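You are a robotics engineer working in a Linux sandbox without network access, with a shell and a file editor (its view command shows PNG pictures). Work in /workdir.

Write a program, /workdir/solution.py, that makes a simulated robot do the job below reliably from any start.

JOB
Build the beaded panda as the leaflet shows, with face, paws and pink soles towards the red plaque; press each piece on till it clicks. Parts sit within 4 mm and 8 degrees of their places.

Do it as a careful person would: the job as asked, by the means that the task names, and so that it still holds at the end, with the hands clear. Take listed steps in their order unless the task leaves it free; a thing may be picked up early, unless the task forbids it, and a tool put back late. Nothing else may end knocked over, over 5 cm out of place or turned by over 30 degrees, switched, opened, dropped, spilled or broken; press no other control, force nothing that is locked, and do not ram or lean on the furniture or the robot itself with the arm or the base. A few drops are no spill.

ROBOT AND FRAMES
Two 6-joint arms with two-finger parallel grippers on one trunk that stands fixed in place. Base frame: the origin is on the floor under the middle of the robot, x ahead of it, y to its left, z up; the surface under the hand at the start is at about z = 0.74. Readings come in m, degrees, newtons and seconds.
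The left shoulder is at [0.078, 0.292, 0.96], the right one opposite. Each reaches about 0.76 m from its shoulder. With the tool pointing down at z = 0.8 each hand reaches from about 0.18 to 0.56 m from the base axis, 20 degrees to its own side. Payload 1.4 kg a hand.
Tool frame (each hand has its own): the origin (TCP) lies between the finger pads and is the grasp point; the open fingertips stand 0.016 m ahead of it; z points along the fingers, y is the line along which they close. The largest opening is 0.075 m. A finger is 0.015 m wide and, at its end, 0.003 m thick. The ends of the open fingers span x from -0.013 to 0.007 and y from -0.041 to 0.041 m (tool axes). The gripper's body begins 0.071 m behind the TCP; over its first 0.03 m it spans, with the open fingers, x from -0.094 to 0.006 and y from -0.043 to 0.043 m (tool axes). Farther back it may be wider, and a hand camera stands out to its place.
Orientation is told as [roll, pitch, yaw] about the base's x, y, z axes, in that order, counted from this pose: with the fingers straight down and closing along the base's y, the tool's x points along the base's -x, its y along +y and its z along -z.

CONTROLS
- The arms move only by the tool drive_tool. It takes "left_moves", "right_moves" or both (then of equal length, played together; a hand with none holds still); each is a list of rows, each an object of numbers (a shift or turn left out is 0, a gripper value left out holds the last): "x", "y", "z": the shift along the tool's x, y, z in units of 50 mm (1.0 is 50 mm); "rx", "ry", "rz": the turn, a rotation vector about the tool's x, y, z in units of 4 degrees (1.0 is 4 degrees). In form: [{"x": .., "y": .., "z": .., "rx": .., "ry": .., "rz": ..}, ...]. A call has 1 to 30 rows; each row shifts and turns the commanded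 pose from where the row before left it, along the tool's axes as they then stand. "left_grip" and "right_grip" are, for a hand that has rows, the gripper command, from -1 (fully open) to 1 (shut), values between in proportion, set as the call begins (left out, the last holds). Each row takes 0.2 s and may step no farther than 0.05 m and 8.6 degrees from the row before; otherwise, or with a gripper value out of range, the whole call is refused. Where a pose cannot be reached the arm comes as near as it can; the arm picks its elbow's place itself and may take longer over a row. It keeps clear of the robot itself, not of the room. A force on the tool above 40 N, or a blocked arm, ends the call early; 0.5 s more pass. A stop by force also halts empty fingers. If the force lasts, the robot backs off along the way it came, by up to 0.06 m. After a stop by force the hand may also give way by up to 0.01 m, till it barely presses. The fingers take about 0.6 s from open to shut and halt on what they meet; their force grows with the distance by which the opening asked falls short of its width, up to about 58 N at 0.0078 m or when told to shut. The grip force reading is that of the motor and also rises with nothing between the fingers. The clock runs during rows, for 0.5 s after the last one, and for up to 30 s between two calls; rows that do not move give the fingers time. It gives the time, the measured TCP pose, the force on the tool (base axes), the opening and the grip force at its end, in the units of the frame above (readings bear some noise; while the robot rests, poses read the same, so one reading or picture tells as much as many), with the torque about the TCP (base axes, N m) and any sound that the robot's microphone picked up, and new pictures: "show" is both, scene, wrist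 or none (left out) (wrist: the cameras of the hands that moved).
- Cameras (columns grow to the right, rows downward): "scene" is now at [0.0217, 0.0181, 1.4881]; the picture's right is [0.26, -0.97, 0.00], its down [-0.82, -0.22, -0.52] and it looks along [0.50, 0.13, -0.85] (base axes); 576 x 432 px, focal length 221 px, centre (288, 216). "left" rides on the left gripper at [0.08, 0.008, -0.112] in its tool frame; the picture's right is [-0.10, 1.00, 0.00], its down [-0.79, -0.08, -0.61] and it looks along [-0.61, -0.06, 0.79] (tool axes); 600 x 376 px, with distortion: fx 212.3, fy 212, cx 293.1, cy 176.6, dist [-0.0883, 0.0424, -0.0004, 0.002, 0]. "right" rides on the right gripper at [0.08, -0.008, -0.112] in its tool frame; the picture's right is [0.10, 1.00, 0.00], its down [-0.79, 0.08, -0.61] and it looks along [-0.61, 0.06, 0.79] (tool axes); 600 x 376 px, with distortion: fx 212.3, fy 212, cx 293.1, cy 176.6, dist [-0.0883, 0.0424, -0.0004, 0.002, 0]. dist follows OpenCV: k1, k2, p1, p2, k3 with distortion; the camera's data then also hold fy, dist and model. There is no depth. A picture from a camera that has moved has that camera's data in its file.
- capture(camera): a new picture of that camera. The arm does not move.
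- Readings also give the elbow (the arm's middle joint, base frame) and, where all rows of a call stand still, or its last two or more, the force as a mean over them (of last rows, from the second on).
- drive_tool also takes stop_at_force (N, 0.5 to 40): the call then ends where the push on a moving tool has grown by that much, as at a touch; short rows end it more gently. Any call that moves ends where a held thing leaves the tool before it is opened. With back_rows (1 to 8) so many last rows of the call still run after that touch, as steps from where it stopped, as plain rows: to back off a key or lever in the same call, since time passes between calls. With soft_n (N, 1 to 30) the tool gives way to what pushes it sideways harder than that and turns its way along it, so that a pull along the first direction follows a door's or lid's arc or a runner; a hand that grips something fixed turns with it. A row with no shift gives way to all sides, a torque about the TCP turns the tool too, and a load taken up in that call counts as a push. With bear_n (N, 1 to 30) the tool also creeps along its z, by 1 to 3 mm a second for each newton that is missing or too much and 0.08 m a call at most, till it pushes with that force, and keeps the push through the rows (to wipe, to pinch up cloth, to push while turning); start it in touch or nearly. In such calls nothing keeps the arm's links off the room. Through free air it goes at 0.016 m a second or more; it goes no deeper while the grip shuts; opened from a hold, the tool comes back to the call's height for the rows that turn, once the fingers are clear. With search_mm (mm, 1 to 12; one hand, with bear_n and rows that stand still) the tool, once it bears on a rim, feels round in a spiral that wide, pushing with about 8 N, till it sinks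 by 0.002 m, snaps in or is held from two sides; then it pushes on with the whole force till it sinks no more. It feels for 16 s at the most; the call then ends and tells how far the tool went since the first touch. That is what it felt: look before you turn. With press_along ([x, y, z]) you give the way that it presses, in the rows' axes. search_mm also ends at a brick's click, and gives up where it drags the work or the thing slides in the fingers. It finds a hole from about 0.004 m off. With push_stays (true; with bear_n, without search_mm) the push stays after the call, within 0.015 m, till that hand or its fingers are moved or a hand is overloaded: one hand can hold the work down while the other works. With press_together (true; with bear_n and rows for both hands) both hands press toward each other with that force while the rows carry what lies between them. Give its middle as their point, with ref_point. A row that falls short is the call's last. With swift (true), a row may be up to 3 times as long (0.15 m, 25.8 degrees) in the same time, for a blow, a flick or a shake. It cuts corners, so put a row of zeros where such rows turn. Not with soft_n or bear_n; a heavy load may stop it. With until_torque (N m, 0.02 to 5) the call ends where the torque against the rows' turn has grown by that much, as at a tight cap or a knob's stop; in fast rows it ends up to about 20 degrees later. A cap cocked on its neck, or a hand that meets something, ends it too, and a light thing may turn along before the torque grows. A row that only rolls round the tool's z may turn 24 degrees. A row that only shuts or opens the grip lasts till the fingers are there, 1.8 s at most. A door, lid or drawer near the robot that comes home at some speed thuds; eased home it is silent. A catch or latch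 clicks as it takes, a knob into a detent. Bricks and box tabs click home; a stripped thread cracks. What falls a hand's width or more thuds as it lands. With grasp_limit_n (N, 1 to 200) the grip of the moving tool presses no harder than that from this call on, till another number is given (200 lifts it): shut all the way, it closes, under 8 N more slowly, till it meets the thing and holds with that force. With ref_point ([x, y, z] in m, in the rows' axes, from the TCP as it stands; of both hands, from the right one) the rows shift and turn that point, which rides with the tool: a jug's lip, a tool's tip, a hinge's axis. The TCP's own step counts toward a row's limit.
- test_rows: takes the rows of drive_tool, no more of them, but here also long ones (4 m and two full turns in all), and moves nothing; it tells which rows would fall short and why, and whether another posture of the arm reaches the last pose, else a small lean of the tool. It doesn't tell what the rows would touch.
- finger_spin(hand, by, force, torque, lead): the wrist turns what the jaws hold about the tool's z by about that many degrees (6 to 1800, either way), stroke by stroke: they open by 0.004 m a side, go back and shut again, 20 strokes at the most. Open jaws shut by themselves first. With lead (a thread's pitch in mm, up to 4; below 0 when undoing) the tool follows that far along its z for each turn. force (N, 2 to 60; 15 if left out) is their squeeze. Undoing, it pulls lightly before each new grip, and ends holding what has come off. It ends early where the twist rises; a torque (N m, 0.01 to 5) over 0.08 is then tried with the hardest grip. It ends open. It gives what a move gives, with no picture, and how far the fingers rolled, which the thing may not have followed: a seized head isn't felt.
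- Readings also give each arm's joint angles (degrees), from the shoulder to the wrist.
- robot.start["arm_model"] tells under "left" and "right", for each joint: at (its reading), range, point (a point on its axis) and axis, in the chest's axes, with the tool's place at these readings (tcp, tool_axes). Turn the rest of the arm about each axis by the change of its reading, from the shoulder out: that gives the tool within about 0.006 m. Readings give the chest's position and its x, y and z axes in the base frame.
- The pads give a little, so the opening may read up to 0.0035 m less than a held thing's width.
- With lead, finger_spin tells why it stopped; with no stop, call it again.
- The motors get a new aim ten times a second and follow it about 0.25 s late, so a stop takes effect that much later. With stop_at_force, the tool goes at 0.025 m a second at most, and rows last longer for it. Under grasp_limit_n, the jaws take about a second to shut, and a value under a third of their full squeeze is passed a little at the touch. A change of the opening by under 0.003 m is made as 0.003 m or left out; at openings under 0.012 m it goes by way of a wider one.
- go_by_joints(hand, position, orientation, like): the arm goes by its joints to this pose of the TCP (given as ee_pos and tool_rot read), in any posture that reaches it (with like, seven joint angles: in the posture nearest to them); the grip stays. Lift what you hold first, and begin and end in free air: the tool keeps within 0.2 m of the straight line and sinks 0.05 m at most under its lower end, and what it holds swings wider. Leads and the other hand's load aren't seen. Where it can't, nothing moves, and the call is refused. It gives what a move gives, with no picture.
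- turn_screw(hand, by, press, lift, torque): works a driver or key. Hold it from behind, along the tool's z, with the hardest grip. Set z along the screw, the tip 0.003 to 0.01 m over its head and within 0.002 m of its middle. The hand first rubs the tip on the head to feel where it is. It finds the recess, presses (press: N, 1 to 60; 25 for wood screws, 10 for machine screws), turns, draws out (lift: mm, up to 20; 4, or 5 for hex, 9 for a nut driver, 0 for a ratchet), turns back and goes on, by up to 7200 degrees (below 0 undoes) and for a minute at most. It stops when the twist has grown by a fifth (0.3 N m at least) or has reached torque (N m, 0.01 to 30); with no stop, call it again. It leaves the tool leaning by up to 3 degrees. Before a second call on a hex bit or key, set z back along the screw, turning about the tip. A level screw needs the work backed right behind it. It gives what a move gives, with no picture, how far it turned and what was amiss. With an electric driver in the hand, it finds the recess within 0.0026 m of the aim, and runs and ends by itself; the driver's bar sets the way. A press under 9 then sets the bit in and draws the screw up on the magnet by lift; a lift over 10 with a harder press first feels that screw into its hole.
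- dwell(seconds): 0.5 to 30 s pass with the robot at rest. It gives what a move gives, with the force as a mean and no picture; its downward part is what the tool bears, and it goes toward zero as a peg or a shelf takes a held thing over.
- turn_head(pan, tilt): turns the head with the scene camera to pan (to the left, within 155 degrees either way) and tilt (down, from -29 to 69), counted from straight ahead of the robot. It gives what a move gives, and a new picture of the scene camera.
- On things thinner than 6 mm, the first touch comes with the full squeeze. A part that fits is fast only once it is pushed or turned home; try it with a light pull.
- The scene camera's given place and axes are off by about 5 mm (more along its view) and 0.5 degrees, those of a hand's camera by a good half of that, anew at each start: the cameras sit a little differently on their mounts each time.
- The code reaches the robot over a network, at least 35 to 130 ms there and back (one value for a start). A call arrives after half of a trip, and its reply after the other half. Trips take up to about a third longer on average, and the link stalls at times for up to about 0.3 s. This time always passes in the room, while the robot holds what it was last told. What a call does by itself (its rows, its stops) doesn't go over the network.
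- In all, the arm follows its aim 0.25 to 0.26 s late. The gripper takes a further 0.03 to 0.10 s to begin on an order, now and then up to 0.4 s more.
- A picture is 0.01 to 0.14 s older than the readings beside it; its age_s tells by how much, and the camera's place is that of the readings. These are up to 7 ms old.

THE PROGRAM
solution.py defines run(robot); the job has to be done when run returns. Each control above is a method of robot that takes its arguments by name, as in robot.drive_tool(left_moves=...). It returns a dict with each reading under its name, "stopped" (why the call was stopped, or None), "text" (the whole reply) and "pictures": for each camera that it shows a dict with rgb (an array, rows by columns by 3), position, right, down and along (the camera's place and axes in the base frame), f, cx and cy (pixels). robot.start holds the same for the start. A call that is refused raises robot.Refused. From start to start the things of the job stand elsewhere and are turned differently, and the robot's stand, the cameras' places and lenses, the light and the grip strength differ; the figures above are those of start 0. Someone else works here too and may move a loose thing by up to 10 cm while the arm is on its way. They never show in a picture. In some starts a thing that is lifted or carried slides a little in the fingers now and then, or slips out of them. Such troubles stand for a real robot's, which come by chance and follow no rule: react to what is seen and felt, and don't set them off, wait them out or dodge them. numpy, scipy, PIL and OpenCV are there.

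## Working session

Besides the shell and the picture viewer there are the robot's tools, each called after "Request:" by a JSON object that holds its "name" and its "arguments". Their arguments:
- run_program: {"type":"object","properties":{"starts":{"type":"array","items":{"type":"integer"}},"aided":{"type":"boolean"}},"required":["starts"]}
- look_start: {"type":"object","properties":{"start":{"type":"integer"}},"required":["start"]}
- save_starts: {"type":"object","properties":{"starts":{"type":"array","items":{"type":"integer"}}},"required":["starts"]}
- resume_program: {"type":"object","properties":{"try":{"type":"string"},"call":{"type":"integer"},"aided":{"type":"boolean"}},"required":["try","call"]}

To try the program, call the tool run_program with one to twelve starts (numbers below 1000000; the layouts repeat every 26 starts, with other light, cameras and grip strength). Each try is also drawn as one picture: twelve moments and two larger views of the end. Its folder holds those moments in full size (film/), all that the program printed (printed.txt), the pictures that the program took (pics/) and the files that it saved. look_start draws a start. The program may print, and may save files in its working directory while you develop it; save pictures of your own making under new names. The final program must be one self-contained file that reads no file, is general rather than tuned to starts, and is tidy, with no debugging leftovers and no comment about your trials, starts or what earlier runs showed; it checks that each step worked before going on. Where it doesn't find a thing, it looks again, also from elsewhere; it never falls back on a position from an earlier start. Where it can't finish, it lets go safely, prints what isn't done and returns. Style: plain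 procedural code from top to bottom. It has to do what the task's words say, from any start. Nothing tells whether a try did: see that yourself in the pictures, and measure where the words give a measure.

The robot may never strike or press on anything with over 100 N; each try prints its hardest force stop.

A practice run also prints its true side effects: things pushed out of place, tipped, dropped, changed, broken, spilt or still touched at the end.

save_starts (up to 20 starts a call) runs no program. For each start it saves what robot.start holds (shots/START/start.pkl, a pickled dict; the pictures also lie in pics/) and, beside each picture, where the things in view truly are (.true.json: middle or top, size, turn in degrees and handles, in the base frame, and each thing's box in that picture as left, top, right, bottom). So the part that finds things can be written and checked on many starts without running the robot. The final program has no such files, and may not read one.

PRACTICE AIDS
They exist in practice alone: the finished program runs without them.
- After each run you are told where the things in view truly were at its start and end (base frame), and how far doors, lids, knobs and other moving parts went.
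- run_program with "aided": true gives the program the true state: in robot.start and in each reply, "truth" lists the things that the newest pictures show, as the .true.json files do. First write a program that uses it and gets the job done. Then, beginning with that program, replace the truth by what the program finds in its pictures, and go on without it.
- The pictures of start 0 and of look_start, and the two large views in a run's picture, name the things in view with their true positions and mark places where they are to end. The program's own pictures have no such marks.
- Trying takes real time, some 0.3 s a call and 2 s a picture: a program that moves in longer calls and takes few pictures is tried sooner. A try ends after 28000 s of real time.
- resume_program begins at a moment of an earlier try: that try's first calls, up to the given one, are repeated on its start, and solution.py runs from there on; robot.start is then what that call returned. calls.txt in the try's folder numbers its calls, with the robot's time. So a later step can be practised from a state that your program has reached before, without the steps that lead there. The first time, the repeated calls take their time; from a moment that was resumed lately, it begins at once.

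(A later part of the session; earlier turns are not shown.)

```bash
cd /workdir && cat src/30_vision.py src/40_estimate.py
```

```text
# ---------------------------------------------------------------- pictures

def camera_of(picture):
    axes = Rotation.from_matrix(np.array([picture["right"], picture["down"], picture["along"]]).T)
    return frame(picture["position"], axes.as_rotvec())


def pixels(picture, points):
    """Where points, given in the camera's axes, lie in the picture."""
    depth = np.maximum(points[..., 2], 1e-4)
    x, y = points[..., 0] / depth, points[..., 1] / depth
    k1, k2, p1, p2, k3 = picture.get("dist", np.zeros(5))
    r = x * x + y * y
    scale = 1 + r * (k1 + r * (k2 + r * k3))
    return np.stack([picture["cx"] + picture["f"] * (x * scale + 2 * p1 * x * y + p2 * (r + 2 * x * x)),
                     picture["cy"] + picture.get("fy", picture["f"]) * (y * scale + p1 * (r + 2 * y * y) + 2 * p2 * x * y)], -1)


def pixel_motion(picture, T, points):
    """How the pixels of points that ride on a frame change with its shift and turn."""
    return np.stack([pixels(picture, carry(T @ nudge(step), points)) - pixels(picture, carry(T, points)) for step in np.eye(6) * 1e-6], -1) * 1e6


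def in_frame(picture, uv, border):
    return np.all((uv > border) & (uv < np.array(picture["rgb"].shape[1::-1]) - 1 - border), -1)


def colours_at(picture, uv):
    uv = uv.clip(-1e4, 1e4).astype(np.float32)
    return cv2.remap(picture["rgb"], uv[..., 0], uv[..., 1], cv2.INTER_CUBIC, borderMode=cv2.BORDER_REPLICATE).astype(float)


def tints(rgb):
    """Red against green, green against blue, and brightness, as logarithms."""
    r, g, b = np.moveaxis(np.log(rgb + 8.0), -1, 0)
    return r - g, g - b, g


def table_tint(rgb):
    rgb = rgb.reshape(-1, 3)
    red, yellow, light = tints(rgb)
    table = (red > -0.05) & (red < 0.4) & (yellow > 0.4) & (yellow < 0.95) & (light > 4)
    plain = table & (rgb[:, 0] < 245)
    if plain.sum() < 50:
        return (0.19, np.median(yellow[table]), np.median(light[table])) if table.any() else (0.19, 0.62, 5.0)
    slant = np.percentile((red - 0.2 * yellow)[plain], 25)
    plain &= np.abs(red - 0.2 * yellow - slant) < 0.04
    table &= plain | (rgb[:, 0] >= 245)
    middle = np.median(yellow[table])
    return np.median((red - 0.2 * yellow)[plain]) + 0.2 * middle, middle, np.median(light[table])


def against_table(picture, rgb):
    """Tints relative to the table: its hue at any saturation has no red, and a neutral grey no yellow."""
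    red, yellow, light = tints(rgb.clip(0))
    table_red, table_yellow, table_light = picture["table"]
    return red - table_red - 0.2 * (yellow - table_yellow), 1 + (yellow - table_yellow) / 0.56, light - table_light


def ramp(value, low, high):
    return np.clip((value - low) / (high - low), 0, 1)


def likeness(picture, rgb, colour):
    """From 0 to 1: how much these pixels look like that material."""
    if colour == "soled":
        return np.maximum(likeness(picture, rgb, "black"), likeness(picture, rgb, "pink"))
    red, yellow, light = against_table(picture, rgb)
    if colour == "black":
        return ramp(light + 0.8 * yellow.clip(0, 1), -0.35, -0.85) * ramp(red, -0.25, -0.15)
    if colour == "white":
        return ramp(yellow, 0.6, 0.3) * ramp(light, -1.1, -0.7) * ramp(red, 0.16, 0.08)
    if colour == "green":
        return ramp(red, -0.08, -0.3) * ramp(yellow, 0.3, 0.6)
    if colour == "pink":
        return ramp(red, 0.12, 0.3) * ramp(yellow, 0.4, 0.2)
    if colour == "wood":
        return ramp(red, 0.015, 0.085) * ramp(yellow, 0.1, 0.3) * ramp(light, -1.6, -1.2)
    if colour == "brass":
        return ramp(yellow, 0.95, 1.45) * ramp(red, -0.2, -0.1)
    return ramp(np.abs(red), 0.075, 0.035) * ramp(yellow, 0.4, 0.6) * ramp(light, -1.3, -0.9)


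def silhouette(points):
    """The rim points of a convex piece given in the camera's axes, in order, and the rim's outward normals."""
    ahead = np.flatnonzero(points[:, 2] > 8 * MM)
    if len(ahead) < 3:
        return None
    flat = points[ahead, :2] / points[ahead, 2:]
    order = cv2.convexHull(flat.astype(np.float32), returnPoints=False)[:, 0]
    side = np.roll(flat[order], -1, 0) - flat[order]
    return points[ahead[order]], flat[order], unit(np.c_[side[:, 1], -side[:, 0]]), np.linalg.norm(side, axis=1)


def gap_to(shape, points):
    """How far, as an angle, the lines of sight to these points pass from a shape; all in the camera's axes."""
    flat = points[:, :2] / np.maximum(points[:, 2:], 1e-4)
    gap = np.full(len(points), np.inf)
    for piece, _ in shape:
        rim = silhouette(piece)
        if rim:
            gap = np.minimum(gap, (flat @ rim[2].T - np.sum(rim[1] * rim[2], 1)).max(1))
    return gap


def outline(picture, shape, others):
    """Points along the free outline of a shape in the camera's axes, with their outward ways and colours."""
    found = [(np.zeros((0, 3)), np.zeros((0, 3)), np.zeros(0, str))]
    for index, (piece, colour) in enumerate(shape):
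        rim = silhouette(piece)
        if not rim:
            continue
        corners, _, normals, lengths = rim
        ends = np.cumsum(lengths)
        along = np.arange(0.5 * 3, ends[-1] * picture["f"], 3 if colour != "wood" else 6)[:600] / picture["f"]
        k = np.searchsorted(ends, along)
        share = ((ends[k] - along) / lengths[k])[:, None]
        points = corners[k] * share + np.roll(corners, -1, 0)[k] * (1 - share)
        rest = shape[:index] + shape[index + 1:]
        free = gap_to([p for p in rest if p[1] != "wood"], points) * picture["f"] > (4 if colour == "wood" else 0.3)
        free &= gap_to([p for p in others if p[1] != "wood" or colour == "wood"], points) * picture["f"] > 4
        free &= in_frame(picture, pixels(picture, points), 6) & (np.hypot(*points.T[:2]) < 1.5 * points[:, 2])
        found.append((points[free], np.c_[normals[k], np.zeros(len(k))][free], np.full(free.sum(), colour)))
    return [np.concatenate(column) for column in zip(*found)]


def find_edges(picture, points, outward, colours, reach):
    """Searches across an outline for the edges of its materials. Gives the pixels, the normals and which are clear."""
    uv = pixels(picture, points)
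    tangent = unit(pixels(picture, points + np.cross(outward, Z) * 1e-5) - uv)
    normal = tangent[:, ::-1] * [1, -1]
    normal *= np.sign(np.sum((pixels(picture, points + outward * 1e-5) - uv) * normal, 1))[:, None]
    steps = np.arange(-2 * round(reach) - 10, 2 * round(reach) + 11) / 2
    rgb = np.mean([colours_at(picture, (uv + k * tangent)[:, None] + normal[:, None] * steps[:, None]) for k in (-1.2, 0, 1.2)], 0)
    like = np.zeros(rgb.shape[:2])
    for colour in set(colours):
        like[colours == colour] = likeness(picture, rgb[colours == colour], colour)
    stair = np.r_[np.ones(8), 0, -np.ones(8)] / 8
    drop = ndimage.correlate1d(like, stair, axis=1)
    if reach <= 7:
        # In the hand's shadow a material loses its look; close to the outline any marked change of tint will do.
        red, yellow, light = (ndimage.correlate1d(tint, stair, axis=1) for tint in against_table(picture, rgb))
        change = np.linalg.norm([2 * red, np.minimum(yellow, 0), 0.4 * np.minimum(light, 0)], axis=0)
        drop = np.maximum(drop, np.tanh(1.5 * change) * (colours != "wood")[:, None])
    row = np.arange(len(uv))[:, None]
    at = 10 + np.argmax((drop - 0.15 * np.abs(steps) / (reach + 2))[:, 10:-10], 1)[:, None]
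    contrast = rgb[row, at + np.arange(3, 7)].mean(1) - rgb[row, at - np.arange(3, 7)].mean(1)
    slope = ndimage.gaussian_filter1d(np.einsum("nsc,nc->ns", rgb, contrast), 1.6, axis=1, order=1)
    peak = at - 3 + np.argmax(slope[row, at + np.arange(-3, 4)], 1)[:, None]
    before, top, after = slope[row, peak + np.arange(-1, 2)].T
    offset = steps[peak[:, 0]] + 0.5 * np.clip(0.5 * (before - after) / np.minimum(before - 2 * top + after, -1e-9), -1, 1)
    return uv + normal * offset[:, None], normal, drop[row, at][:, 0] > 0.4


def colour_map(picture, colour):
    """The likeness of every pixel; "dark" stands for small patches that are darker than what is round them."""
    if colour not in picture["maps"]:
        rgb = picture["rgb"].astype(np.float32)
        if colour == "dark":
            light = cv2.GaussianBlur(tints(rgb)[2], (0, 0), 1.3)
            like = ramp(cv2.morphologyEx(light, cv2.MORPH_BLACKHAT, disc(12)), 0.5, 1.0)
        else:
            like = likeness(picture, rgb, colour)
        picture["maps"][colour] = np.where(picture["hidden"], 0.3, like).astype(np.float32)
    return picture["maps"][colour]


def disc(radius):
    return (np.hypot(*np.mgrid[-radius:radius + 1, -radius:radius + 1]) < radius + 0.5).astype(np.uint8)


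def stencil(size, outlines):
    """A mask that is filled within the convex hull of each set of pixels."""
    mask = np.zeros(size, np.uint8)
    for uv in outlines:
        if len(uv) > 2:
            cv2.fillConvexPoly(mask, cv2.convexHull((uv.clip(-3000, 3000) * 8).astype(np.int32)), 1, cv2.LINE_4, 3)
    return mask


def covered(picture, shape):
    """The pixels that a shape, given in the camera's axes, covers."""
    height, width = picture["rgb"].shape[:2]
    lens = np.array([[picture["f"], 0, picture["cx"]], [0, picture.get("fy", picture["f"]), picture["cy"]], [0, 0, 1]])
    uv = combos(np.arange(0, height, 2) + 0.5, np.arange(0, width, 2) + 0.5)[:, None, ::-1]
    rays = cv2.undistortPoints(uv.copy(), lens, np.array(picture.get("dist", np.zeros(5))))[:, 0]
    gap = gap_to(shape, np.c_[rays, np.ones(len(rays))]).reshape(-1, (width + 1) // 2)
    return cv2.resize(gap.clip(-1, 1), (width, height)) * picture["f"] < 1.5


def facing(T, points, normals):
    """A patch's points in the camera's axes, and how squarely each faces the camera."""
    seen = carry(T, points)
    return seen, -np.sum(unit(seen) * (normals @ T[:3, :3].T), 1)


def spot_misses(picture, spots, T, others, reach):
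    """For each patch in plain view: its middle in the part's frame, and by how many pixels it is seen off that."""
    found = []
    for points, normals in spots[1]:
        seen, square = facing(T, points, normals)
        uv = pixels(picture, seen[square > 0])
        if square.mean() < 0.25 or np.mean(gap_to(others, seen) < 0) > 0.05 or not in_frame(picture, uv, 5).all():
            continue
        expected = stencil(picture["hidden"].shape, [uv])
        weight = colour_map(picture, spots[0]) * cv2.dilate(expected, disc(int(min(reach, 4))))
        if 0.35 < weight.sum() / expected.sum() < 1.6:
            miss = np.subtract(ndimage.center_of_mass(weight), ndimage.center_of_mass(expected))[::-1]
            found.append((np.average(points, 0, square.clip(0)), miss))
    return found


def match_view(picture, shape, spots, pose, places):
    """From 0 to 1: how well a picture shows a shape with this frame, if it is shifted by each of these places."""
    M = np.linalg.inv(picture["camera"]) @ pose
    centre = carry(pose, np.vstack([piece for piece, _ in shape]).mean(0))
    ahead = carry(np.linalg.inv(picture["camera"]), centre + np.vstack([np.zeros(3), places]))
    if ahead[0, 2] < 0.4 * np.linalg.norm(ahead[0]):
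        return np.zeros(len(places))
    shifts = pixels(picture, ahead[1:]) - pixels(picture, ahead[0])
    outlines = [(pixels(picture, piece), colour) for piece, colour in moved(M, shape)]
    every = np.vstack([uv for uv, _ in outlines]).clip(-100, np.add(picture["hidden"].shape[::-1], 100))
    corner = np.floor(every.min(0)) - 14
    size = (np.ceil(every.max(0)) + 15 - corner).astype(int)[::-1]
    kernels, whole, colours = [], np.zeros(size, np.uint8), list(dict.fromkeys(colour for _, colour in shape))
    for colour in colours[::-1]:
        mask = stencil(size, [uv - corner for uv, kind in outlines if kind == colour])
        band = disc(int(np.clip(0.15 * np.sqrt(mask.sum()), 3, 12)))
        inner, rim, ring = mask > whole, (mask > cv2.erode(mask, band)) > whole, (cv2.dilate(mask, band) > mask) > whole
        share = np.sqrt(inner.sum())
        kernels.append([colour, share * (0.5 * inner / (inner.sum() + 1) + 0.5 * rim / (rim.sum() + 1) - ring / (ring.sum() + 1)), share])
        whole |= mask
    total, score = sum(share for _, _, share in kernels) + 1e-9, 0.0
    if spots is not PLAIN:
        marks = stencil(size, [pixels(picture, seen[square > 0.1]) - corner for seen, square in (facing(M, *spot) for spot in spots[1])])
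        weight = (1.0 if spots[0] == "pink" else 2.0) / (whole.sum() + 1)
        kernels.append([spots[0], total * weight * (2.0 * marks - (marks | cv2.erode(whole, disc(2)))), 0])
        score = -weight * marks.sum()
    slack = int(min(np.abs(shifts).max(), 120)) + 4
    scores = 0
    for colour, kernel, _ in kernels:
        window = cv2.warpAffine(colour_map(picture, colour), np.c_[np.eye(2), slack - corner], tuple(size[::-1] + 2 * slack), borderValue=0.3)
        scores += cv2.matchTemplate(window, kernel.astype(np.float32), cv2.TM_CCORR) / total
    return score + ndimage.map_coordinates(cv2.dilate(scores, disc(picture["slack"])), (shifts + slack).T[::-1], order=1)


def match(pictures, shape, spots, pose, reach, turns):
    """The upright frame, within this reach and at one of these turns from a guess, that best fits the pictures."""
    steps = np.linspace(-reach, reach, 41)
    places = combos(steps, steps, [0])
    scores = np.array([np.mean([match_view(picture, shape, spots, pose @ frame(turn=turn * Z), places) for picture in pictures], 0)
                       for turn in turns])
    best = np.argmax(scores.max(1))
    return scores.max(), frame(places[scores[best] > scores.max() - 0.01].mean(0)) @ pose @ frame(turn=turns[best] * Z)


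def fit_view(picture, shape, guess, spread, others=(), spots=PLAIN):
    """Fits a shape's frame in the camera's axes to its outline, from a guess with this covariance.

    Gives the frame, what the picture tells about a further step from it (rows @ step = values),
    the number of outline points in view and the share of them that lie on an edge.
    """
    T, trust, reach = guess, np.linalg.inv(spread), None
    view = {"frame": guess, "rows": np.zeros((6, 6)), "values": np.zeros(6), "points": 0, "match": 0.0}
    for last in [False] * 5 + [True]:
        points, outward, colours = outline(picture, moved(T, shape), others)
        if len(points) < 8:
            return view
        local = carry(np.linalg.inv(T), points)
        motion = pixel_motion(picture, T, local)
        if reach is None:
            reach = np.clip(2.5 * np.sqrt(np.einsum("nai,ij,naj->n", motion, spread, motion).mean()), 3, 40)
        edges, normal, clear = find_edges(picture, points, outward, colours, reach)
        rows = np.c_[np.einsum("na,nai->ni", normal, motion), np.ones(len(points))]
        misses = np.sum((edges - pixels(picture, points)) * normal, 1)
        # Edges in the shadow along the table are the least exact; neighbouring points err alike.
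        base = clear * np.where((colours == "wood") & (local[:, 2] < 4 * MM), 0.04, 1) * np.where(colours == "wood", 0.5, 0.35)
        for middle, miss in spot_misses(picture, spots, T, others, reach):
            rows = np.r_[rows, np.c_[pixel_motion(picture, T, middle), [0, 0]]]
            misses, base = np.r_[misses, miss], np.r_[base, 3, 3]
        prior = np.zeros((7, 7))
        prior[:6, :6], prior[6, 6] = trust, 1 / 0.4 ** 2
        step = np.zeros(7)
        for width in (reach / 2, reach / 4, reach / 5, reach / 5):
            weight = base / (1 + ((misses - rows @ step) / max(width, 1.0)) ** 2) ** 2
            known, pull = rows.T @ (rows * weight[:, None]), rows.T @ (misses * weight)
            step = np.linalg.solve(known + prior, pull - prior @ np.r_[between(guess, T), 0])
        if not last:
            T, reach = T @ nudge(step[:6]), max(reach / 2, 3)
    bloat = known[:6, 6] / (known[6, 6] + prior[6, 6])
    strength, ways = np.linalg.eigh(known[:6, :6] - np.outer(bloat, known[6, :6]))
    root = np.sqrt(np.maximum(strength, 1e-6))
    return {"frame": T, "rows": root[:, None] * ways.T, "values": ways.T @ (pull[:6] - bloat * pull[6]) / root,
            "points": len(points), "match": np.mean(clear & (np.abs(misses - rows @ step)[:len(points)] < 2))}


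# ---------------------------------------------------------------- calibration and tracking
# An arm's errors are 15 numbers: six joint offsets, a shift of its base, and the shift and turn of its camera.
# A track joins the views that one hand took of one thing, and estimates the thing's frame and these errors.

ARMS = {}
PLAY = np.array([0.1, 0.05, 0.05, 0.1, 0.1, 0.1]) * DEG


def spread_of(shift, rise, lean, yaw):
    return np.diag(np.square([shift * MM, shift * MM, rise * MM, lean * DEG, lean * DEG, yaw * DEG]))


def first_errors(hand):
    """What is known of an arm's errors beforehand: its base is set so that the tool is about right over the table."""
    T, screws = forward(hand, backward(hand, frame((0.35, 0.7 * SHOULDER[hand][1], 0.85), np.pi * Y)))
    mix = np.eye(15)
    mix[6:9, :6] = -(adjoint(frame(-T[:3, 3])) @ screws)[:3]
    size = np.r_[np.array([0.7, 0.7, 0.7, 4, 1, 1]) * DEG, np.array([8, 8, 5, 2, 2, 2.5]) * MM, [0.3 * DEG] * 3]
    return {"errors": np.zeros(15), "spread": mix @ np.diag(size ** 2) @ mix.T}


def sag(joints):
    """How far the shoulder and the wrist give under the arm's weight."""
    shoulder, wrist = 0.65 * (np.sin(joints[..., 1]) - 0.7), -0.7 * np.sin(joints[..., 1:4].sum(-1))
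    return np.stack([shoulder, wrist], -1) @ np.eye(6)[[1, 3]] * DEG


def true_tool(hand, joints):
    errors = ARMS[hand]["errors"]
    return frame(errors[6:9]) @ forward(hand, joints + errors[:6] + sag(joints))[0]


def joints_for(hand, T):
    """The joint readings at which the tool truly has these frames."""
    errors = ARMS[hand]["errors"]
    joints = backward(hand, frame(-errors[6:9]) @ T) - errors[:6]
    return joints - sag(joints - sag(joints))


def mount(hand):
    return ARMS[hand]["mount"] @ nudge(ARMS[hand]["errors"][9:])


def new_track(hand, shape, pose, spread, spots=PLAIN):
    arm = ARMS[hand]
    prior = np.zeros((21, 21))
    prior[:15, :15], prior[15:, 15:] = arm["spread"], spread
    return {"hand": hand, "shape": shape, "spots": spots, "views": [], "first": (arm["errors"], pose, np.linalg.inv(prior)),
            "errors": arm["errors"], "pose": pose, "spread": prior}


def expect(track, joints):
    """The tracked thing's frame in the camera's axes, how it changes with the unknowns, and its scatter."""
    errors = track["errors"]
    T, screws = forward(track["hand"], joints + errors[:6] + sag(joints))
    base = frame(errors[6:9])
    camera = base @ T @ ARMS[track["hand"]]["mount"] @ nudge(errors[9:])
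    moves = np.c_[adjoint(base) @ screws, np.eye(6)[:, :3], adjoint(camera)]
    change = np.c_[-adjoint(np.linalg.inv(track["pose"])) @ moves, np.eye(6)]
    scatter = (change[:, :6] * PLAY ** 2) @ change[:, :6].T + spread_of(0.15, 0.15, 0.03, 0.03)
    return np.linalg.inv(camera) @ track["pose"], change, scatter


def solve(track):
    """Fits the thing's frame and the arm's errors to all views; a view that disagrees with the rest counts less."""
    first_errors_, first_pose, trust = track["first"]
    for turn in range(5):
        known = trust.copy()
        pull = -trust @ np.r_[track["errors"] - first_errors_, between(first_pose, track["pose"])]
        for view in track["views"]:
            T, change, scatter = expect(track, view["joints"])
            whiten = np.linalg.inv(np.linalg.cholesky(np.eye(6) + view["rows"] @ scatter @ view["rows"].T))
            rows = whiten @ view["rows"] @ change
            misses = whiten @ (view["values"] - view["rows"] @ between(view["frame"], T))
            view["strain"] = misses @ misses
            weight = 1 / (1 + view["strain"] / 25) if turn > 1 else 1
            known += weight * rows.T @ rows
            pull += weight * rows.T @ misses
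        step = np.linalg.solve(known, pull)
        track["errors"], track["pose"] = track["errors"] + step[:15], track["pose"] @ nudge(step[15:])
    track["spread"] = np.linalg.inv(known)


def observe(track, picture, found=None):
    """Fits the tracked thing in a picture, from where the track expects it or from a frame where it was found."""
    T, change, scatter = expect(track, picture["joints"])
    spread = 2 * (change @ track["spread"] @ change.T + scatter)
    if found is not None:
        T, spread = np.linalg.inv(picture["camera"]) @ found, spread_of(2, 2, 0, 5) + np.diag(np.diag(spread) * [0, 0, 1, 1, 1, 0])
    hiding = moved(np.linalg.inv(mount(track["hand"])), gripper(picture["opening"]) + picture["load"])
    return dict(fit_view(picture, track["shape"], T, spread, hiding, track["spots"]), joints=picture["joints"])


def anchored(track, view):
    """The thing's frame for moves near the pose of this view, which cancels what the arm's model misses there."""
    T, _, scatter = expect(track, view["joints"])
    rows, misses = view["rows"], view["values"] - view["rows"] @ between(view["frame"], T)
    step = scatter @ rows.T @ np.linalg.solve(rows @ scatter @ rows.T + np.eye(6), misses)
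    return true_tool(track["hand"], view["joints"]) @ mount(track["hand"]) @ T @ nudge(step)


def learn_mount(hand, pictures):
    """Finds from the fingers in these pictures how the camera sits on the hand."""
    arm = ARMS[hand]
    nominal, turn = np.linalg.inv(arm["mount"]), adjoint(arm["mount"])
    found = []
    for picture in pictures:
        roots = moved(nominal, fingers(picture["opening"], FINGER_ROOT) + PALM)
        view = fit_view(picture, fingers(picture["opening"]), nominal, turn @ arm["spread"][9:, 9:] @ turn.T, roots)
        if view["match"] > 0.6:
            found.append(between(arm["mount"], np.linalg.inv(view["frame"])))
    if found:
        at_tips = np.linalg.inv(turn)
        arm["errors"] = np.r_[arm["errors"][:9], np.median(found, 0)]
        arm["spread"][9:, 9:] = at_tips @ spread_of(0.4, 0.5, 0.3, 0.3) @ at_tips.T
    return bool(found)
```

```bash
cd /workdir && cat src/50_motion.py src/60_scene.py
```

```text
# ---------------------------------------------------------------- moving
# A stance is (x, y, z, heading, tilt): the fingers close along a level line and lean by tilt towards the heading.

WORLD = {}
OPEN = 0.075
CELL = 2 * MM
CORNER = np.array([0.0, -0.7])
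GRID = (480, 750)
MARGINS = np.array([1, 2, 4, 7])
SHELF = (0.147, 0.89)
BULGES = np.array([(59, 0, -166, 40), (0, 33, -14, 28), (0, -33, -14, 28), (7, 48, -50, 20), (7, -48, -50, 20), (-65, 0, -114, 78)]) * MM


class Trouble(Exception):
    """A step went wrong and has to be begun again."""


class NoWay(Trouble):
    """The arm can't move as it should."""


def pose_of(stance):
    stance = np.asarray(stance, float)
    return frame(stance[..., :3], stance[..., 3:4] * Z) @ frame(turn=(np.pi - stance[..., 4:5]) * Y)


def stance_of(T):
    heading = np.arctan2(-T[0, 1], T[1, 1])
    return np.r_[T[:3, 3], heading, np.arctan2(T[0, 2] * np.cos(heading) + T[1, 2] * np.sin(heading), -T[2, 2])]


def raised(T, height):
    return frame(height * Z) @ T


def tool_reading(hand):
    reply = WORLD["reply"]
    turn = Rotation.from_euler("xyz", reply[hand + "_tool_rot"], degrees=True) * Rotation.from_rotvec(np.pi * Y)
    return frame(reply[hand + "_ee_pos"], turn.as_rotvec())


def joints_now(hand):
    return backward(hand, tool_reading(hand))


def tool_now(hand):
    return true_tool(hand, joints_now(hand))


def opening_now(hand):
    return WORLD["reply"][hand + "_grip_width"]


def hear(reply):
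    WORLD["reply"] = reply
    WORLD["clicked"] |= "snap" in str(reply.get("heard"))
    return reply


def send(hand, rows, **extra):
    return hear(WORLD["robot"].drive_tool(**{hand + "_moves": rows}, **extra))


def jump(hand, joints):
    """Moves through free air to these joint readings, and so makes the commanded pose known."""
    T = forward(hand, joints)[0]
    angles = Rotation.from_matrix(T[:3, :3] @ np.diag([-1, 1, -1])).as_euler("xyz", degrees=True)
    try:
        hear(WORLD["robot"].go_by_joints(hand=hand, position=T[:3, 3].tolist(), orientation=angles.tolist()))
    except WORLD["robot"].Refused:
        T = tool_reading(hand)
    ARMS[hand].update(command=T, lag=np.zeros(6), goal=None)


def rows_along(hand, path, step, turn):
    """Rows of at most this step that lead the command through these joint readings, and where they leave it."""
    if not np.isfinite(path).all():
        raise NoWay("a pose is out of reach")
    command, rows = ARMS[hand]["command"], []
    for joints in path:
        start = command
        way = between(start, forward(hand, joints)[0])
        count = int(max(np.linalg.norm(way[:3]) / step, np.linalg.norm(way[3:]) / turn)) + 1
        for k in range(1, count + 1):
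            T = start @ nudge(way * k / count)
            row = between(command, T) / np.repeat([50 * MM, 4 * DEG], 3)
            rows.append(dict(zip(("x", "y", "z", "rx", "ry", "rz"), row.tolist())))
            command = T
    return rows, command


def in_reach(hand, path):
    """Asks the robot whether it can follow these joint readings."""
    path = [path[k] for k in np.unique(np.linspace(0, len(path) - 1, 14).round().astype(int))]
    rows = rows_along(hand, path, 1.0, np.pi)[0]
    return "fall short" not in WORLD["robot"].test_rows(**{hand + "_moves": rows})["text"]


def drive(hand, path, step=25 * MM, opening=None):
    """Leads the command through these joint readings."""
    rows, ARMS[hand]["command"] = rows_along(hand, path, step, min(2.5 * DEG + step * 3, 8 * DEG))
    rows += [{}] * (4 if opening is not None else 0)
    extra = {} if opening is None else {hand + "_grip": float(np.clip(1 - 2 * opening / OPEN, -1, 1))}
    for first in range(0, len(rows), 30):
        reply = send(hand, rows[first:first + 30], **extra)
        if reply["stopped"] or "out of reach" in reply["text"]:
            jump(hand, joints_now(hand))
            raise Trouble(reply["stopped"]) if reply["stopped"] else NoWay("a move fell short")


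def ease(hand, T):
    """A short move to a true tool frame. What the soft joints lagged behind the last one is made up for."""
    arm = ARMS[hand]
    if arm["goal"] is not None:
        arm["lag"] = np.clip(arm["lag"] + 0.8 * (arm["goal"] - joints_now(hand)), -4 * DEG, 4 * DEG)
    arm["goal"] = joints_for(hand, T)
    drive(hand, [arm["goal"] + arm["lag"]], step=6 * MM)


def load_of(hand):
    """The shape of what the hand holds, in the tool's frame."""
    held = ARMS[hand]["held"]
    return moved(mount(hand) @ held["frame"], SHAPES[held["name"]]) if held else []


def bulk_of(hand, opening):
    """Points all over the hand and its load, in the tool's frame."""
    return np.vstack([hand_points(opening), hand_points(opening_now(hand)), cloud(load_of(hand), 5 * MM)])


def snapshot(hand):
    """A picture of the hand's camera, taken once the arm has come to rest."""
    for _ in range(4):
        before = tool_reading(hand)
        picture = send(hand, [{}], show="wrist")["pictures"][hand]
        if np.linalg.norm(between(before, tool_reading(hand)) * np.repeat([1, 0.15], 3)) < 0.6 * MM:
            break
    hiding = moved(np.linalg.inv(mount(hand)), gripper(opening_now(hand)))
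    return dict(picture, table=table_tint(picture["rgb"][:260:3, ::3]), joints=joints_now(hand), camera=tool_now(hand) @ mount(hand),
                opening=opening_now(hand), load=load_of(hand), hidden=covered(picture, hiding), maps={}, slack=1)


def cells(points):
    index = ((points[..., :2] - CORNER) / CELL).astype(int)
    return index[..., 0].clip(0, GRID[0] - 1), index[..., 1].clip(0, GRID[1] - 1)


def relief(points, ground=TABLE):
    """Height maps of these points, widened by each of the margins."""
    heights = np.zeros(GRID, np.float32) + np.float32(ground)
    heights[:int(SHELF[0] / CELL) + 1] = SHELF[1]
    np.maximum.at(heights, cells(points), points[:, 2].astype(np.float32))
    heights = cv2.morphologyEx(heights, cv2.MORPH_CLOSE, disc(1))
    return np.array([cv2.dilate(heights, disc(margin)) for margin in MARGINS])


def clearance(T, points, maps):
    """For each frame, how many of the margins these points keep from everything below and beside them."""
    placed = carry(T.astype(np.float32), points.astype(np.float32))
    rows, columns = cells(placed)
    return sum(np.all(placed[..., 2] > heights[rows, columns], -1).astype(int) for heights in maps)


def joint_room(hand, T):
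    """How far the joints may turn, at these true tool frames, till they reach a limit or the hand meets the trunk."""
    joints = joints_for(hand, T)
    room = np.nan_to_num(np.minimum(joints - LOWEST, HIGHEST - joints).min(-1), nan=-1)
    x, y, z = np.moveaxis(carry(forward(hand, np.nan_to_num(joints))[0], BULGES[:, :3]), -1, 0)
    shelf = np.hypot((x - SHELF[0]).clip(0), (z - SHELF[1]).clip(0))
    post = np.hypot((np.hypot(x - SHOULDER[hand][0], y - SHOULDER[hand][1]) - 0.05).clip(0), (z - 1.02).clip(0))
    return np.minimum(room, (np.minimum(shelf, post) - BULGES[:, 3]).min(-1) / 0.15)


def routes(hand, start, goal, points, maps):
    """Clear ways between two stances, the best first, each a list of tool frames; they run in arcs about the shoulder."""
    centre = SHOULDER[hand][:2]
    ends = np.array([start, goal])
    bearing = np.arctan2(*(ends[:, :2] - centre).T[::-1])
    ends = np.c_[np.hypot(*(ends[:, :2] - centre).T), bearing, ends[:, 2], wrap(ends[:, 3] - bearing), ends[:, 4]]
    plans = [ends]
    for height, pull, bow in combos([0, 20, 45, 70, 100, 140, 180], [0, 40, 90, 160], [0, -90, 90]) * MM:
        turns = ends.copy()
        turns[:, 2] = np.maximum(ends[:, 2], ends[:, 2].min() + height)
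        turns[:, 0] = np.minimum(ends[:, 0], ends[:, 0].max() - pull)
        middle = [turns.mean(0) + [bow, 0, 0, 0, 0]] if bow else []
        plans.append(np.array([ends[0], turns[0], *middle, turns[1], ends[1]]))
    scale = np.array([1, 0.45, 1.5, 0.1, 0.15])
    plans.sort(key=lambda plan: np.linalg.norm(np.diff(plan, axis=0) * scale, axis=1).sum())
    tight = []
    for plan in plans:
        legs = [np.linspace(a, b, int(np.linalg.norm((b - a) * scale) / (12 * MM)) + 2)[1:]
                for a, b in zip(plan, plan[1:]) if np.any(a != b) or len(plan) == 2] or [plan[-1:]]
        legs = [pose_of(np.c_[centre + leg[:, :1] * np.c_[np.cos(leg[:, 1]), np.sin(leg[:, 1])], leg[:, 2], leg[:, 3] + leg[:, 1], leg[:, 4]])
                for leg in legs]
        poses = np.concatenate(legs)
        # The hand may be nearer to things at the two ends than on the way.
        from_end = np.minimum(np.arange(len(poses)), np.arange(len(poses))[::-1])
        if np.any(joint_room(hand, poses) < np.where(from_end < 2, -0.5, 1) * DEG):
            continue
        kept = clearance(raised(poses, -np.minimum(from_end, 3)[:, None] * 4 * MM), points, maps)
        score = (kept + np.maximum(2 - from_end, 0) * (kept > 0)).min()
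        way = np.concatenate([np.concatenate([leg[:-1][::-2][::-1], leg[-1:], leg[-1:]]) for leg in legs])[:-1]
        if score >= len(MARGINS):
            yield way
        elif score >= 2:
            tight.append((-score, len(tight), way))
    yield from (way for _, _, way in sorted(tight))


def travel(hand, T, opening=None):
    """Rises till the hand is clear, and moves by a clear way to a true tool frame."""
    points, maps = bulk_of(hand, opening or opening_now(hand)), WORLD["airways"]
    escape = raised(tool_now(hand), np.arange(16)[:, None] * 10 * MM)
    escape = escape[:1 + np.argmax((clearance(escape, points, maps) >= 2) & (joint_room(hand, escape) > 0))]
    for way in islice(routes(hand, stance_of(escape[-1]), stance_of(T), points, maps), 8):
        path = list(joints_for(hand, np.concatenate([escape[1:], way[:-1], T[None]])))
        if in_reach(hand, path):
            break
    else:
        raise NoWay("no clear way for the " + hand + " hand")
    ARMS[hand].update(lag=np.zeros(6), goal=path[-1])
    drive(hand, path, 16 * MM if ARMS[hand]["held"] else 35 * MM, opening)
    if np.linalg.norm(between(tool_now(hand), T)[:3]) > 40 * MM:
        jump(hand, joints_now(hand))
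        raise Trouble("the " + hand + " hand did not get where it was sent")


def parked(hand):
    side = np.sign(SHOULDER[hand][1])
    return pose_of([0.23, 0.47 * side, 1.0, 45 * DEG * side, 12 * DEG])


def park(hand):
    """Takes a hand out of the scene camera's way; where the maps show no way, it folds up first and then swings aside."""
    if np.linalg.norm(between(tool_now(hand), parked(hand))[:3]) < 30 * MM:
        return
    try:
        travel(hand, parked(hand), None if ARMS[hand]["held"] else OPEN)
    except NoWay:
        start, goal = joints_now(hand), joints_for(hand, parked(hand))
        high = np.where([1, 0, 0, 0, 1, 1], start, joints_for(hand, raised(parked(hand), 0.1)))
        drive(hand, list(np.linspace(start, high, 6)) + list(np.linspace(high, goal, 6)), 15 * MM)


# ---------------------------------------------------------------- what is on the table
# WORLD["things"] lists the loose parts, each with its name, frame and score; WORLD["base"] is the plinth's frame.

LOOSE = ("stalk", "yoke", "body", "head", "sprig", "foot", "ear", "tail")
RIVALS = {"body": "head", "head": "body", "foot": "ear", "ear": "foot"}
SYMMETRY = {"plinth": 360, "foot": 360, "yoke": 360, "head": 360, "sprig": 120, "stalk": 90}
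STALK_IN_HOLDER = frame(6 * MM * Z)
SPOTS_OF_TABLE = np.stack(np.meshgrid(*[CORNER[k] + (np.arange(GRID[k]) + 0.5) * CELL for k in (0, 1)], [TABLE], indexing="ij"), -1)[:, :, 0]
WORK_AREA = (SPOTS_OF_TABLE[..., 0] > 0.16) & (SPOTS_OF_TABLE[..., 0] < 0.76) & (np.abs(SPOTS_OF_TABLE[..., 1]) < 0.64)


def loose_shape(name):
    return HOLDER + moved(STALK_IN_HOLDER, [drum(0, 0, 5.3, 24, 118, "green")]) if name == "stalk" else SHAPES[name]


def turns_of(name, step):
    return np.arange(0, SYMMETRY.get(name, 1), step) * DEG


def wide_view(picture):
    """A picture of the whole table, enlarged, with colour maps that go by the contrast to the table nearby."""
    rgb = cv2.resize(picture["rgb"], None, fx=2, fy=2, interpolation=cv2.INTER_CUBIC)
    clipped = rgb[..., 0] > 245
    tint = np.dstack(against_table({"table": table_tint(picture["rgb"])}, rgb.astype(np.float32))).astype(np.float32)
    tint[clipped, 0] = 0
    smooth = cv2.GaussianBlur(tint, (0, 0), 1.5)
    coarse = plain = (np.abs(smooth[..., 0]) < 0.07) & (smooth[..., 1] > 0.6) & (smooth[..., 2] > -0.9)
    for _ in range(3):
        weight = cv2.erode(plain.astype(np.float32), disc(3))[..., None] + np.float32(1e-5)
        sums = cv2.GaussianBlur(np.dstack([smooth * weight, weight])[::4, ::4], (0, 0), 8)
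        ground = cv2.resize(sums[..., :3] / sums[..., 3:], rgb.shape[1::-1])
        plain = coarse & np.all(np.abs(smooth - ground) < [0.045, 0.15, 0.3], -1)
    red, yellow, light = np.moveaxis(tint - ground, -1, 0)
    green, pink = ramp(red, -0.06, -0.25), ramp(red, 0.1, 0.25) * ramp(yellow, -0.5, -0.8)
    black = ramp(light, -0.3, -0.9) * (1 - green)
    wood = np.maximum(ramp(red, 0.015, 0.07), clipped * ramp(yellow, -0.07, -0.18)) * ramp(yellow, -0.75, -0.55) * (1 - black)
    maps = {"green": green, "pink": pink, "black": black, "soled": np.maximum(black, pink), "wood": wood,
            "white": ramp(yellow, -0.35, -0.75) * ramp(light, -0.75, -0.45) * (1 - pink), "brass": ramp(yellow, -0.1, 0.25),
            "table": coarse & np.all(np.abs(smooth - ground) < [0.07, 0.25, 0.45], -1) & ~(clipped & (wood > 0.9))}
    return dict(picture, rgb=rgb, f=2 * picture["f"], fy=2 * picture.get("fy", picture["f"]), cx=2 * picture["cx"] + 0.5,
                cy=2 * picture["cy"] + 0.5, slack=0, hidden=cv2.resize(picture["hidden"].astype(np.uint8), rgb.shape[1::-1]) > 0,
                maps={colour: like.astype(np.float32) for colour, like in maps.items()})


def from_above(picture, image, height=0.0, outside=0.0):
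    """An image as seen from above, on the grid, as if it lay at this height over the table."""
    ahead = carry(np.linalg.inv(picture["camera"]), SPOTS_OF_TABLE + height * Z)
    uv = np.where(ahead[..., 2:] > 0.5 * np.linalg.norm(ahead, axis=-1, keepdims=True), pixels(picture, ahead), -9).astype(np.float32)
    return cv2.remap(image.astype(np.float32), uv[..., 0], uv[..., 1], cv2.INTER_LINEAR, borderValue=outside)


def blobs(picture, colour, radius, height, table, count):
    """Where round patches of this colour and about this radius lie on the table, the likeliest first."""
    like = from_above(picture, picture["maps"][colour] * ~picture["hidden"], height)
    size = radius / CELL
    response = cv2.GaussianBlur(like, (0, 0), 0.6 * size) - cv2.GaussianBlur(like, (0, 0), 1.2 * size)
    around = cv2.GaussianBlur(table, (0, 0), 0.8 * size + 8)
    peaks = (response == ndimage.maximum_filter(response, int(size) * 2 + 1)) & (response > 0.07) & (around > 0.25) & WORK_AREA
    return SPOTS_OF_TABLE[peaks][np.argsort(-(response * np.minimum(around, 0.5))[peaks])[:count]]


def mask_of(picture, shape, margin):
    seen = moved(np.linalg.inv(picture["camera"]), shape)
    return cv2.dilate(stencil(picture["hidden"].shape, [pixels(picture, piece) for piece, _ in seen]), disc(margin)) > 0


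def refined(picture, shape, name, spot, reach):
    spots = SPOTS.get(name, PLAIN)
    pose = match([picture], shape, spots, standing(*spot[:2]), reach, turns_of(name, 15))[1]
    return match([picture], shape, spots, pose, 6 * MM, np.arange(-9, 10, 3) * DEG if name in SYMMETRY else [0])


def find_base(picture, table):
    """The score and frame of the plinth, with what is built on it so far."""
    spots = list(blobs(picture, "wood", 65 * MM, 20 * MM, table, 3)) + [WORLD[key][:3, 3] for key in ("base",) if key in WORLD]
    found = [refined(picture, WORLD["built"], "plinth", spot, 60 * MM) for spot in spots]
    found = [(score, pose) for score, pose in found if pose[0, 3] < 0.71]
    return max(found, key=lambda pair: pair[0] - 2 * max(pair[1][0, 3] - 0.64, 0), default=(0, None))


def find_parts(picture, table):
    """The loose parts in a picture; where two would take the same place, the better match wins."""
    found = []
    for colour, radius, height, names in (("wood", 27, 25, ["stalk"]), ("black", 25, 10, ["yoke"]), ("white", 27, 25, ["body", "head"]),
                                          ("green", 14, 8, ["sprig"]), ("soled", 11, 9, ["foot", "ear"]), ("white", 10, 9, ["tail"])):
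        for spot in blobs(picture, colour, radius * MM, height * MM, table, 2 * len(names) + (5 if radius < 12 else 1)):
            fits = {name: refined(picture, loose_shape(name), name, spot, 14 * MM) for name in names}
            name = max(fits, key=lambda name: fits[name][0])
            mask = mask_of(picture, moved(fits[name][1], loose_shape(name)), 0)
            ring = (cv2.dilate(mask.astype(np.uint8), disc(9)) > cv2.dilate(mask.astype(np.uint8), disc(4))) & ~picture["hidden"]
            alone = ramp(picture["maps"]["table"][ring].sum() / (ring.sum() + 1), 0.2, 0.8)
            scores = {name: score * alone for name, (score, _) in fits.items()}
            found.append((scores[name] * mask.sum() ** 0.15, mask, {"name": name, "pose": fits[name][1], "scores": scores}))
    things, taken = [], picture["hidden"].copy()
    for _, mask, thing in sorted(found, key=lambda entry: -entry[0]):
        if thing["scores"][thing["name"]] > 0.25 and taken[mask].mean() < 0.5:
            things.append(thing)
            taken |= mask
    return things


def apart(A, B):
    return np.linalg.norm(A[:2, 3] - B[:2, 3])


def shape_of(thing):
    return moved(thing["pose"], HOLDER if thing["name"] == "holder" else loose_shape(thing["name"]))


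def clutter(picture, table):
    """A cautious height for whatever else stands on the table: the broader it looks, the taller it may be."""
    shapes = [shape_of(dict(thing, pose=thing["seen"])) for thing in WORLD["things"] if thing["known"] or max(thing["scores"].values()) > 0.45]
    explained = from_above(picture, mask_of(picture, sum(shapes, moved(WORLD["base_seen"], WORLD["built"])), 7)) > 0.3
    other = (table < 0.5) & ~explained & (np.cumsum(table > 0.5, 0) > 10) & (np.abs(SPOTS_OF_TABLE[..., 1]) < 0.62)
    other = cv2.morphologyEx(cv2.morphologyEx(other.astype(np.uint8), cv2.MORPH_OPEN, disc(2)), cv2.MORPH_CLOSE, disc(3))
    return TABLE + np.minimum(22 * MM + 2 * CELL * ndimage.distance_transform_edt(other), 0.28) * other


def chart(without=None, base=True):
    """Height maps of everything on the table, but for one loose thing or the plinth."""
    shapes = [shape_of(thing) for thing in WORLD["things"] if thing is not without] + [moved(WORLD["base"], WORLD["built"])] * base
    return relief(cloud(sum(shapes, []), 2.5 * MM), WORLD["clutter"])


def update_maps():
    """Hands travel above the height of the loose parts, since these may be moved at any time."""
    WORLD["maps"] = chart()
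    WORLD["airways"] = np.maximum(WORLD["maps"] + 6 * MM, TABLE + 48 * MM)


def survey():
    """Finds the plinth and the loose parts in a picture of the table; a closer look at a thing holds while it stays put."""
    picture = WORLD["robot"].capture(camera="scene")["pictures"]["scene"]
    picture = wide_view(dict(picture, camera=camera_of(picture), hidden=np.zeros(picture["rgb"].shape[:2], bool)))
    table = from_above(picture, picture["maps"]["table"])
    score, seen = find_base(picture, table)
    if score < 0.3:
        raise Trouble("the plinth is not in sight")
    before = WORLD["base_seen"]
    if before is None or apart(before, seen) > 7 * MM or abs(np.sin(yaw_of(before) - yaw_of(seen))) > np.sin(7 * DEG):
        WORLD.update(base=seen, base_seen=seen, base_known=False)
    picture["hidden"] = mask_of(picture, moved(seen, WORLD["built"]), 2)
    things = find_parts(picture, table)
    for thing in things:
        thing.update(seen=thing["pose"], misses=0, known=False)
        thing.update(next((old for old in WORLD["things"] if apart(old["seen"], thing["seen"]) < 7 * MM and (old["known"] or old["misses"])), {}))
    things += [old for old in WORLD["things"] if picture["hidden"][mask_of(picture, shape_of(old), 0)].mean() > 0.25
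               and all(apart(old["seen"], thing["seen"]) > 25 * MM for thing in things)]
    tabletop = (table > 0.5) | (from_above(picture, picture["hidden"]) > 0.5)
    WORLD.update(things=things, tabletop=cv2.morphologyEx(tabletop.astype(np.uint8), cv2.MORPH_CLOSE, disc(25)) > 0)
    WORLD["clutter"] = clutter(picture, table)
    update_maps()


def likeliest(name):
    """The thing on the table that is most likely this part."""
    def merit(thing):
        if thing["known"]:
            return 2.0 * (thing["name"] == name) - 0.6 * thing["misses"]
        score = thing["scores"].get(name, 0)
        return score + 0.5 * (score - thing["scores"].get(RIVALS.get(name), score)) - 0.3 * thing["misses"]

    best = max(WORLD["things"], key=merit, default=None)
    return best if best and merit(best) > 0.1 else None
```

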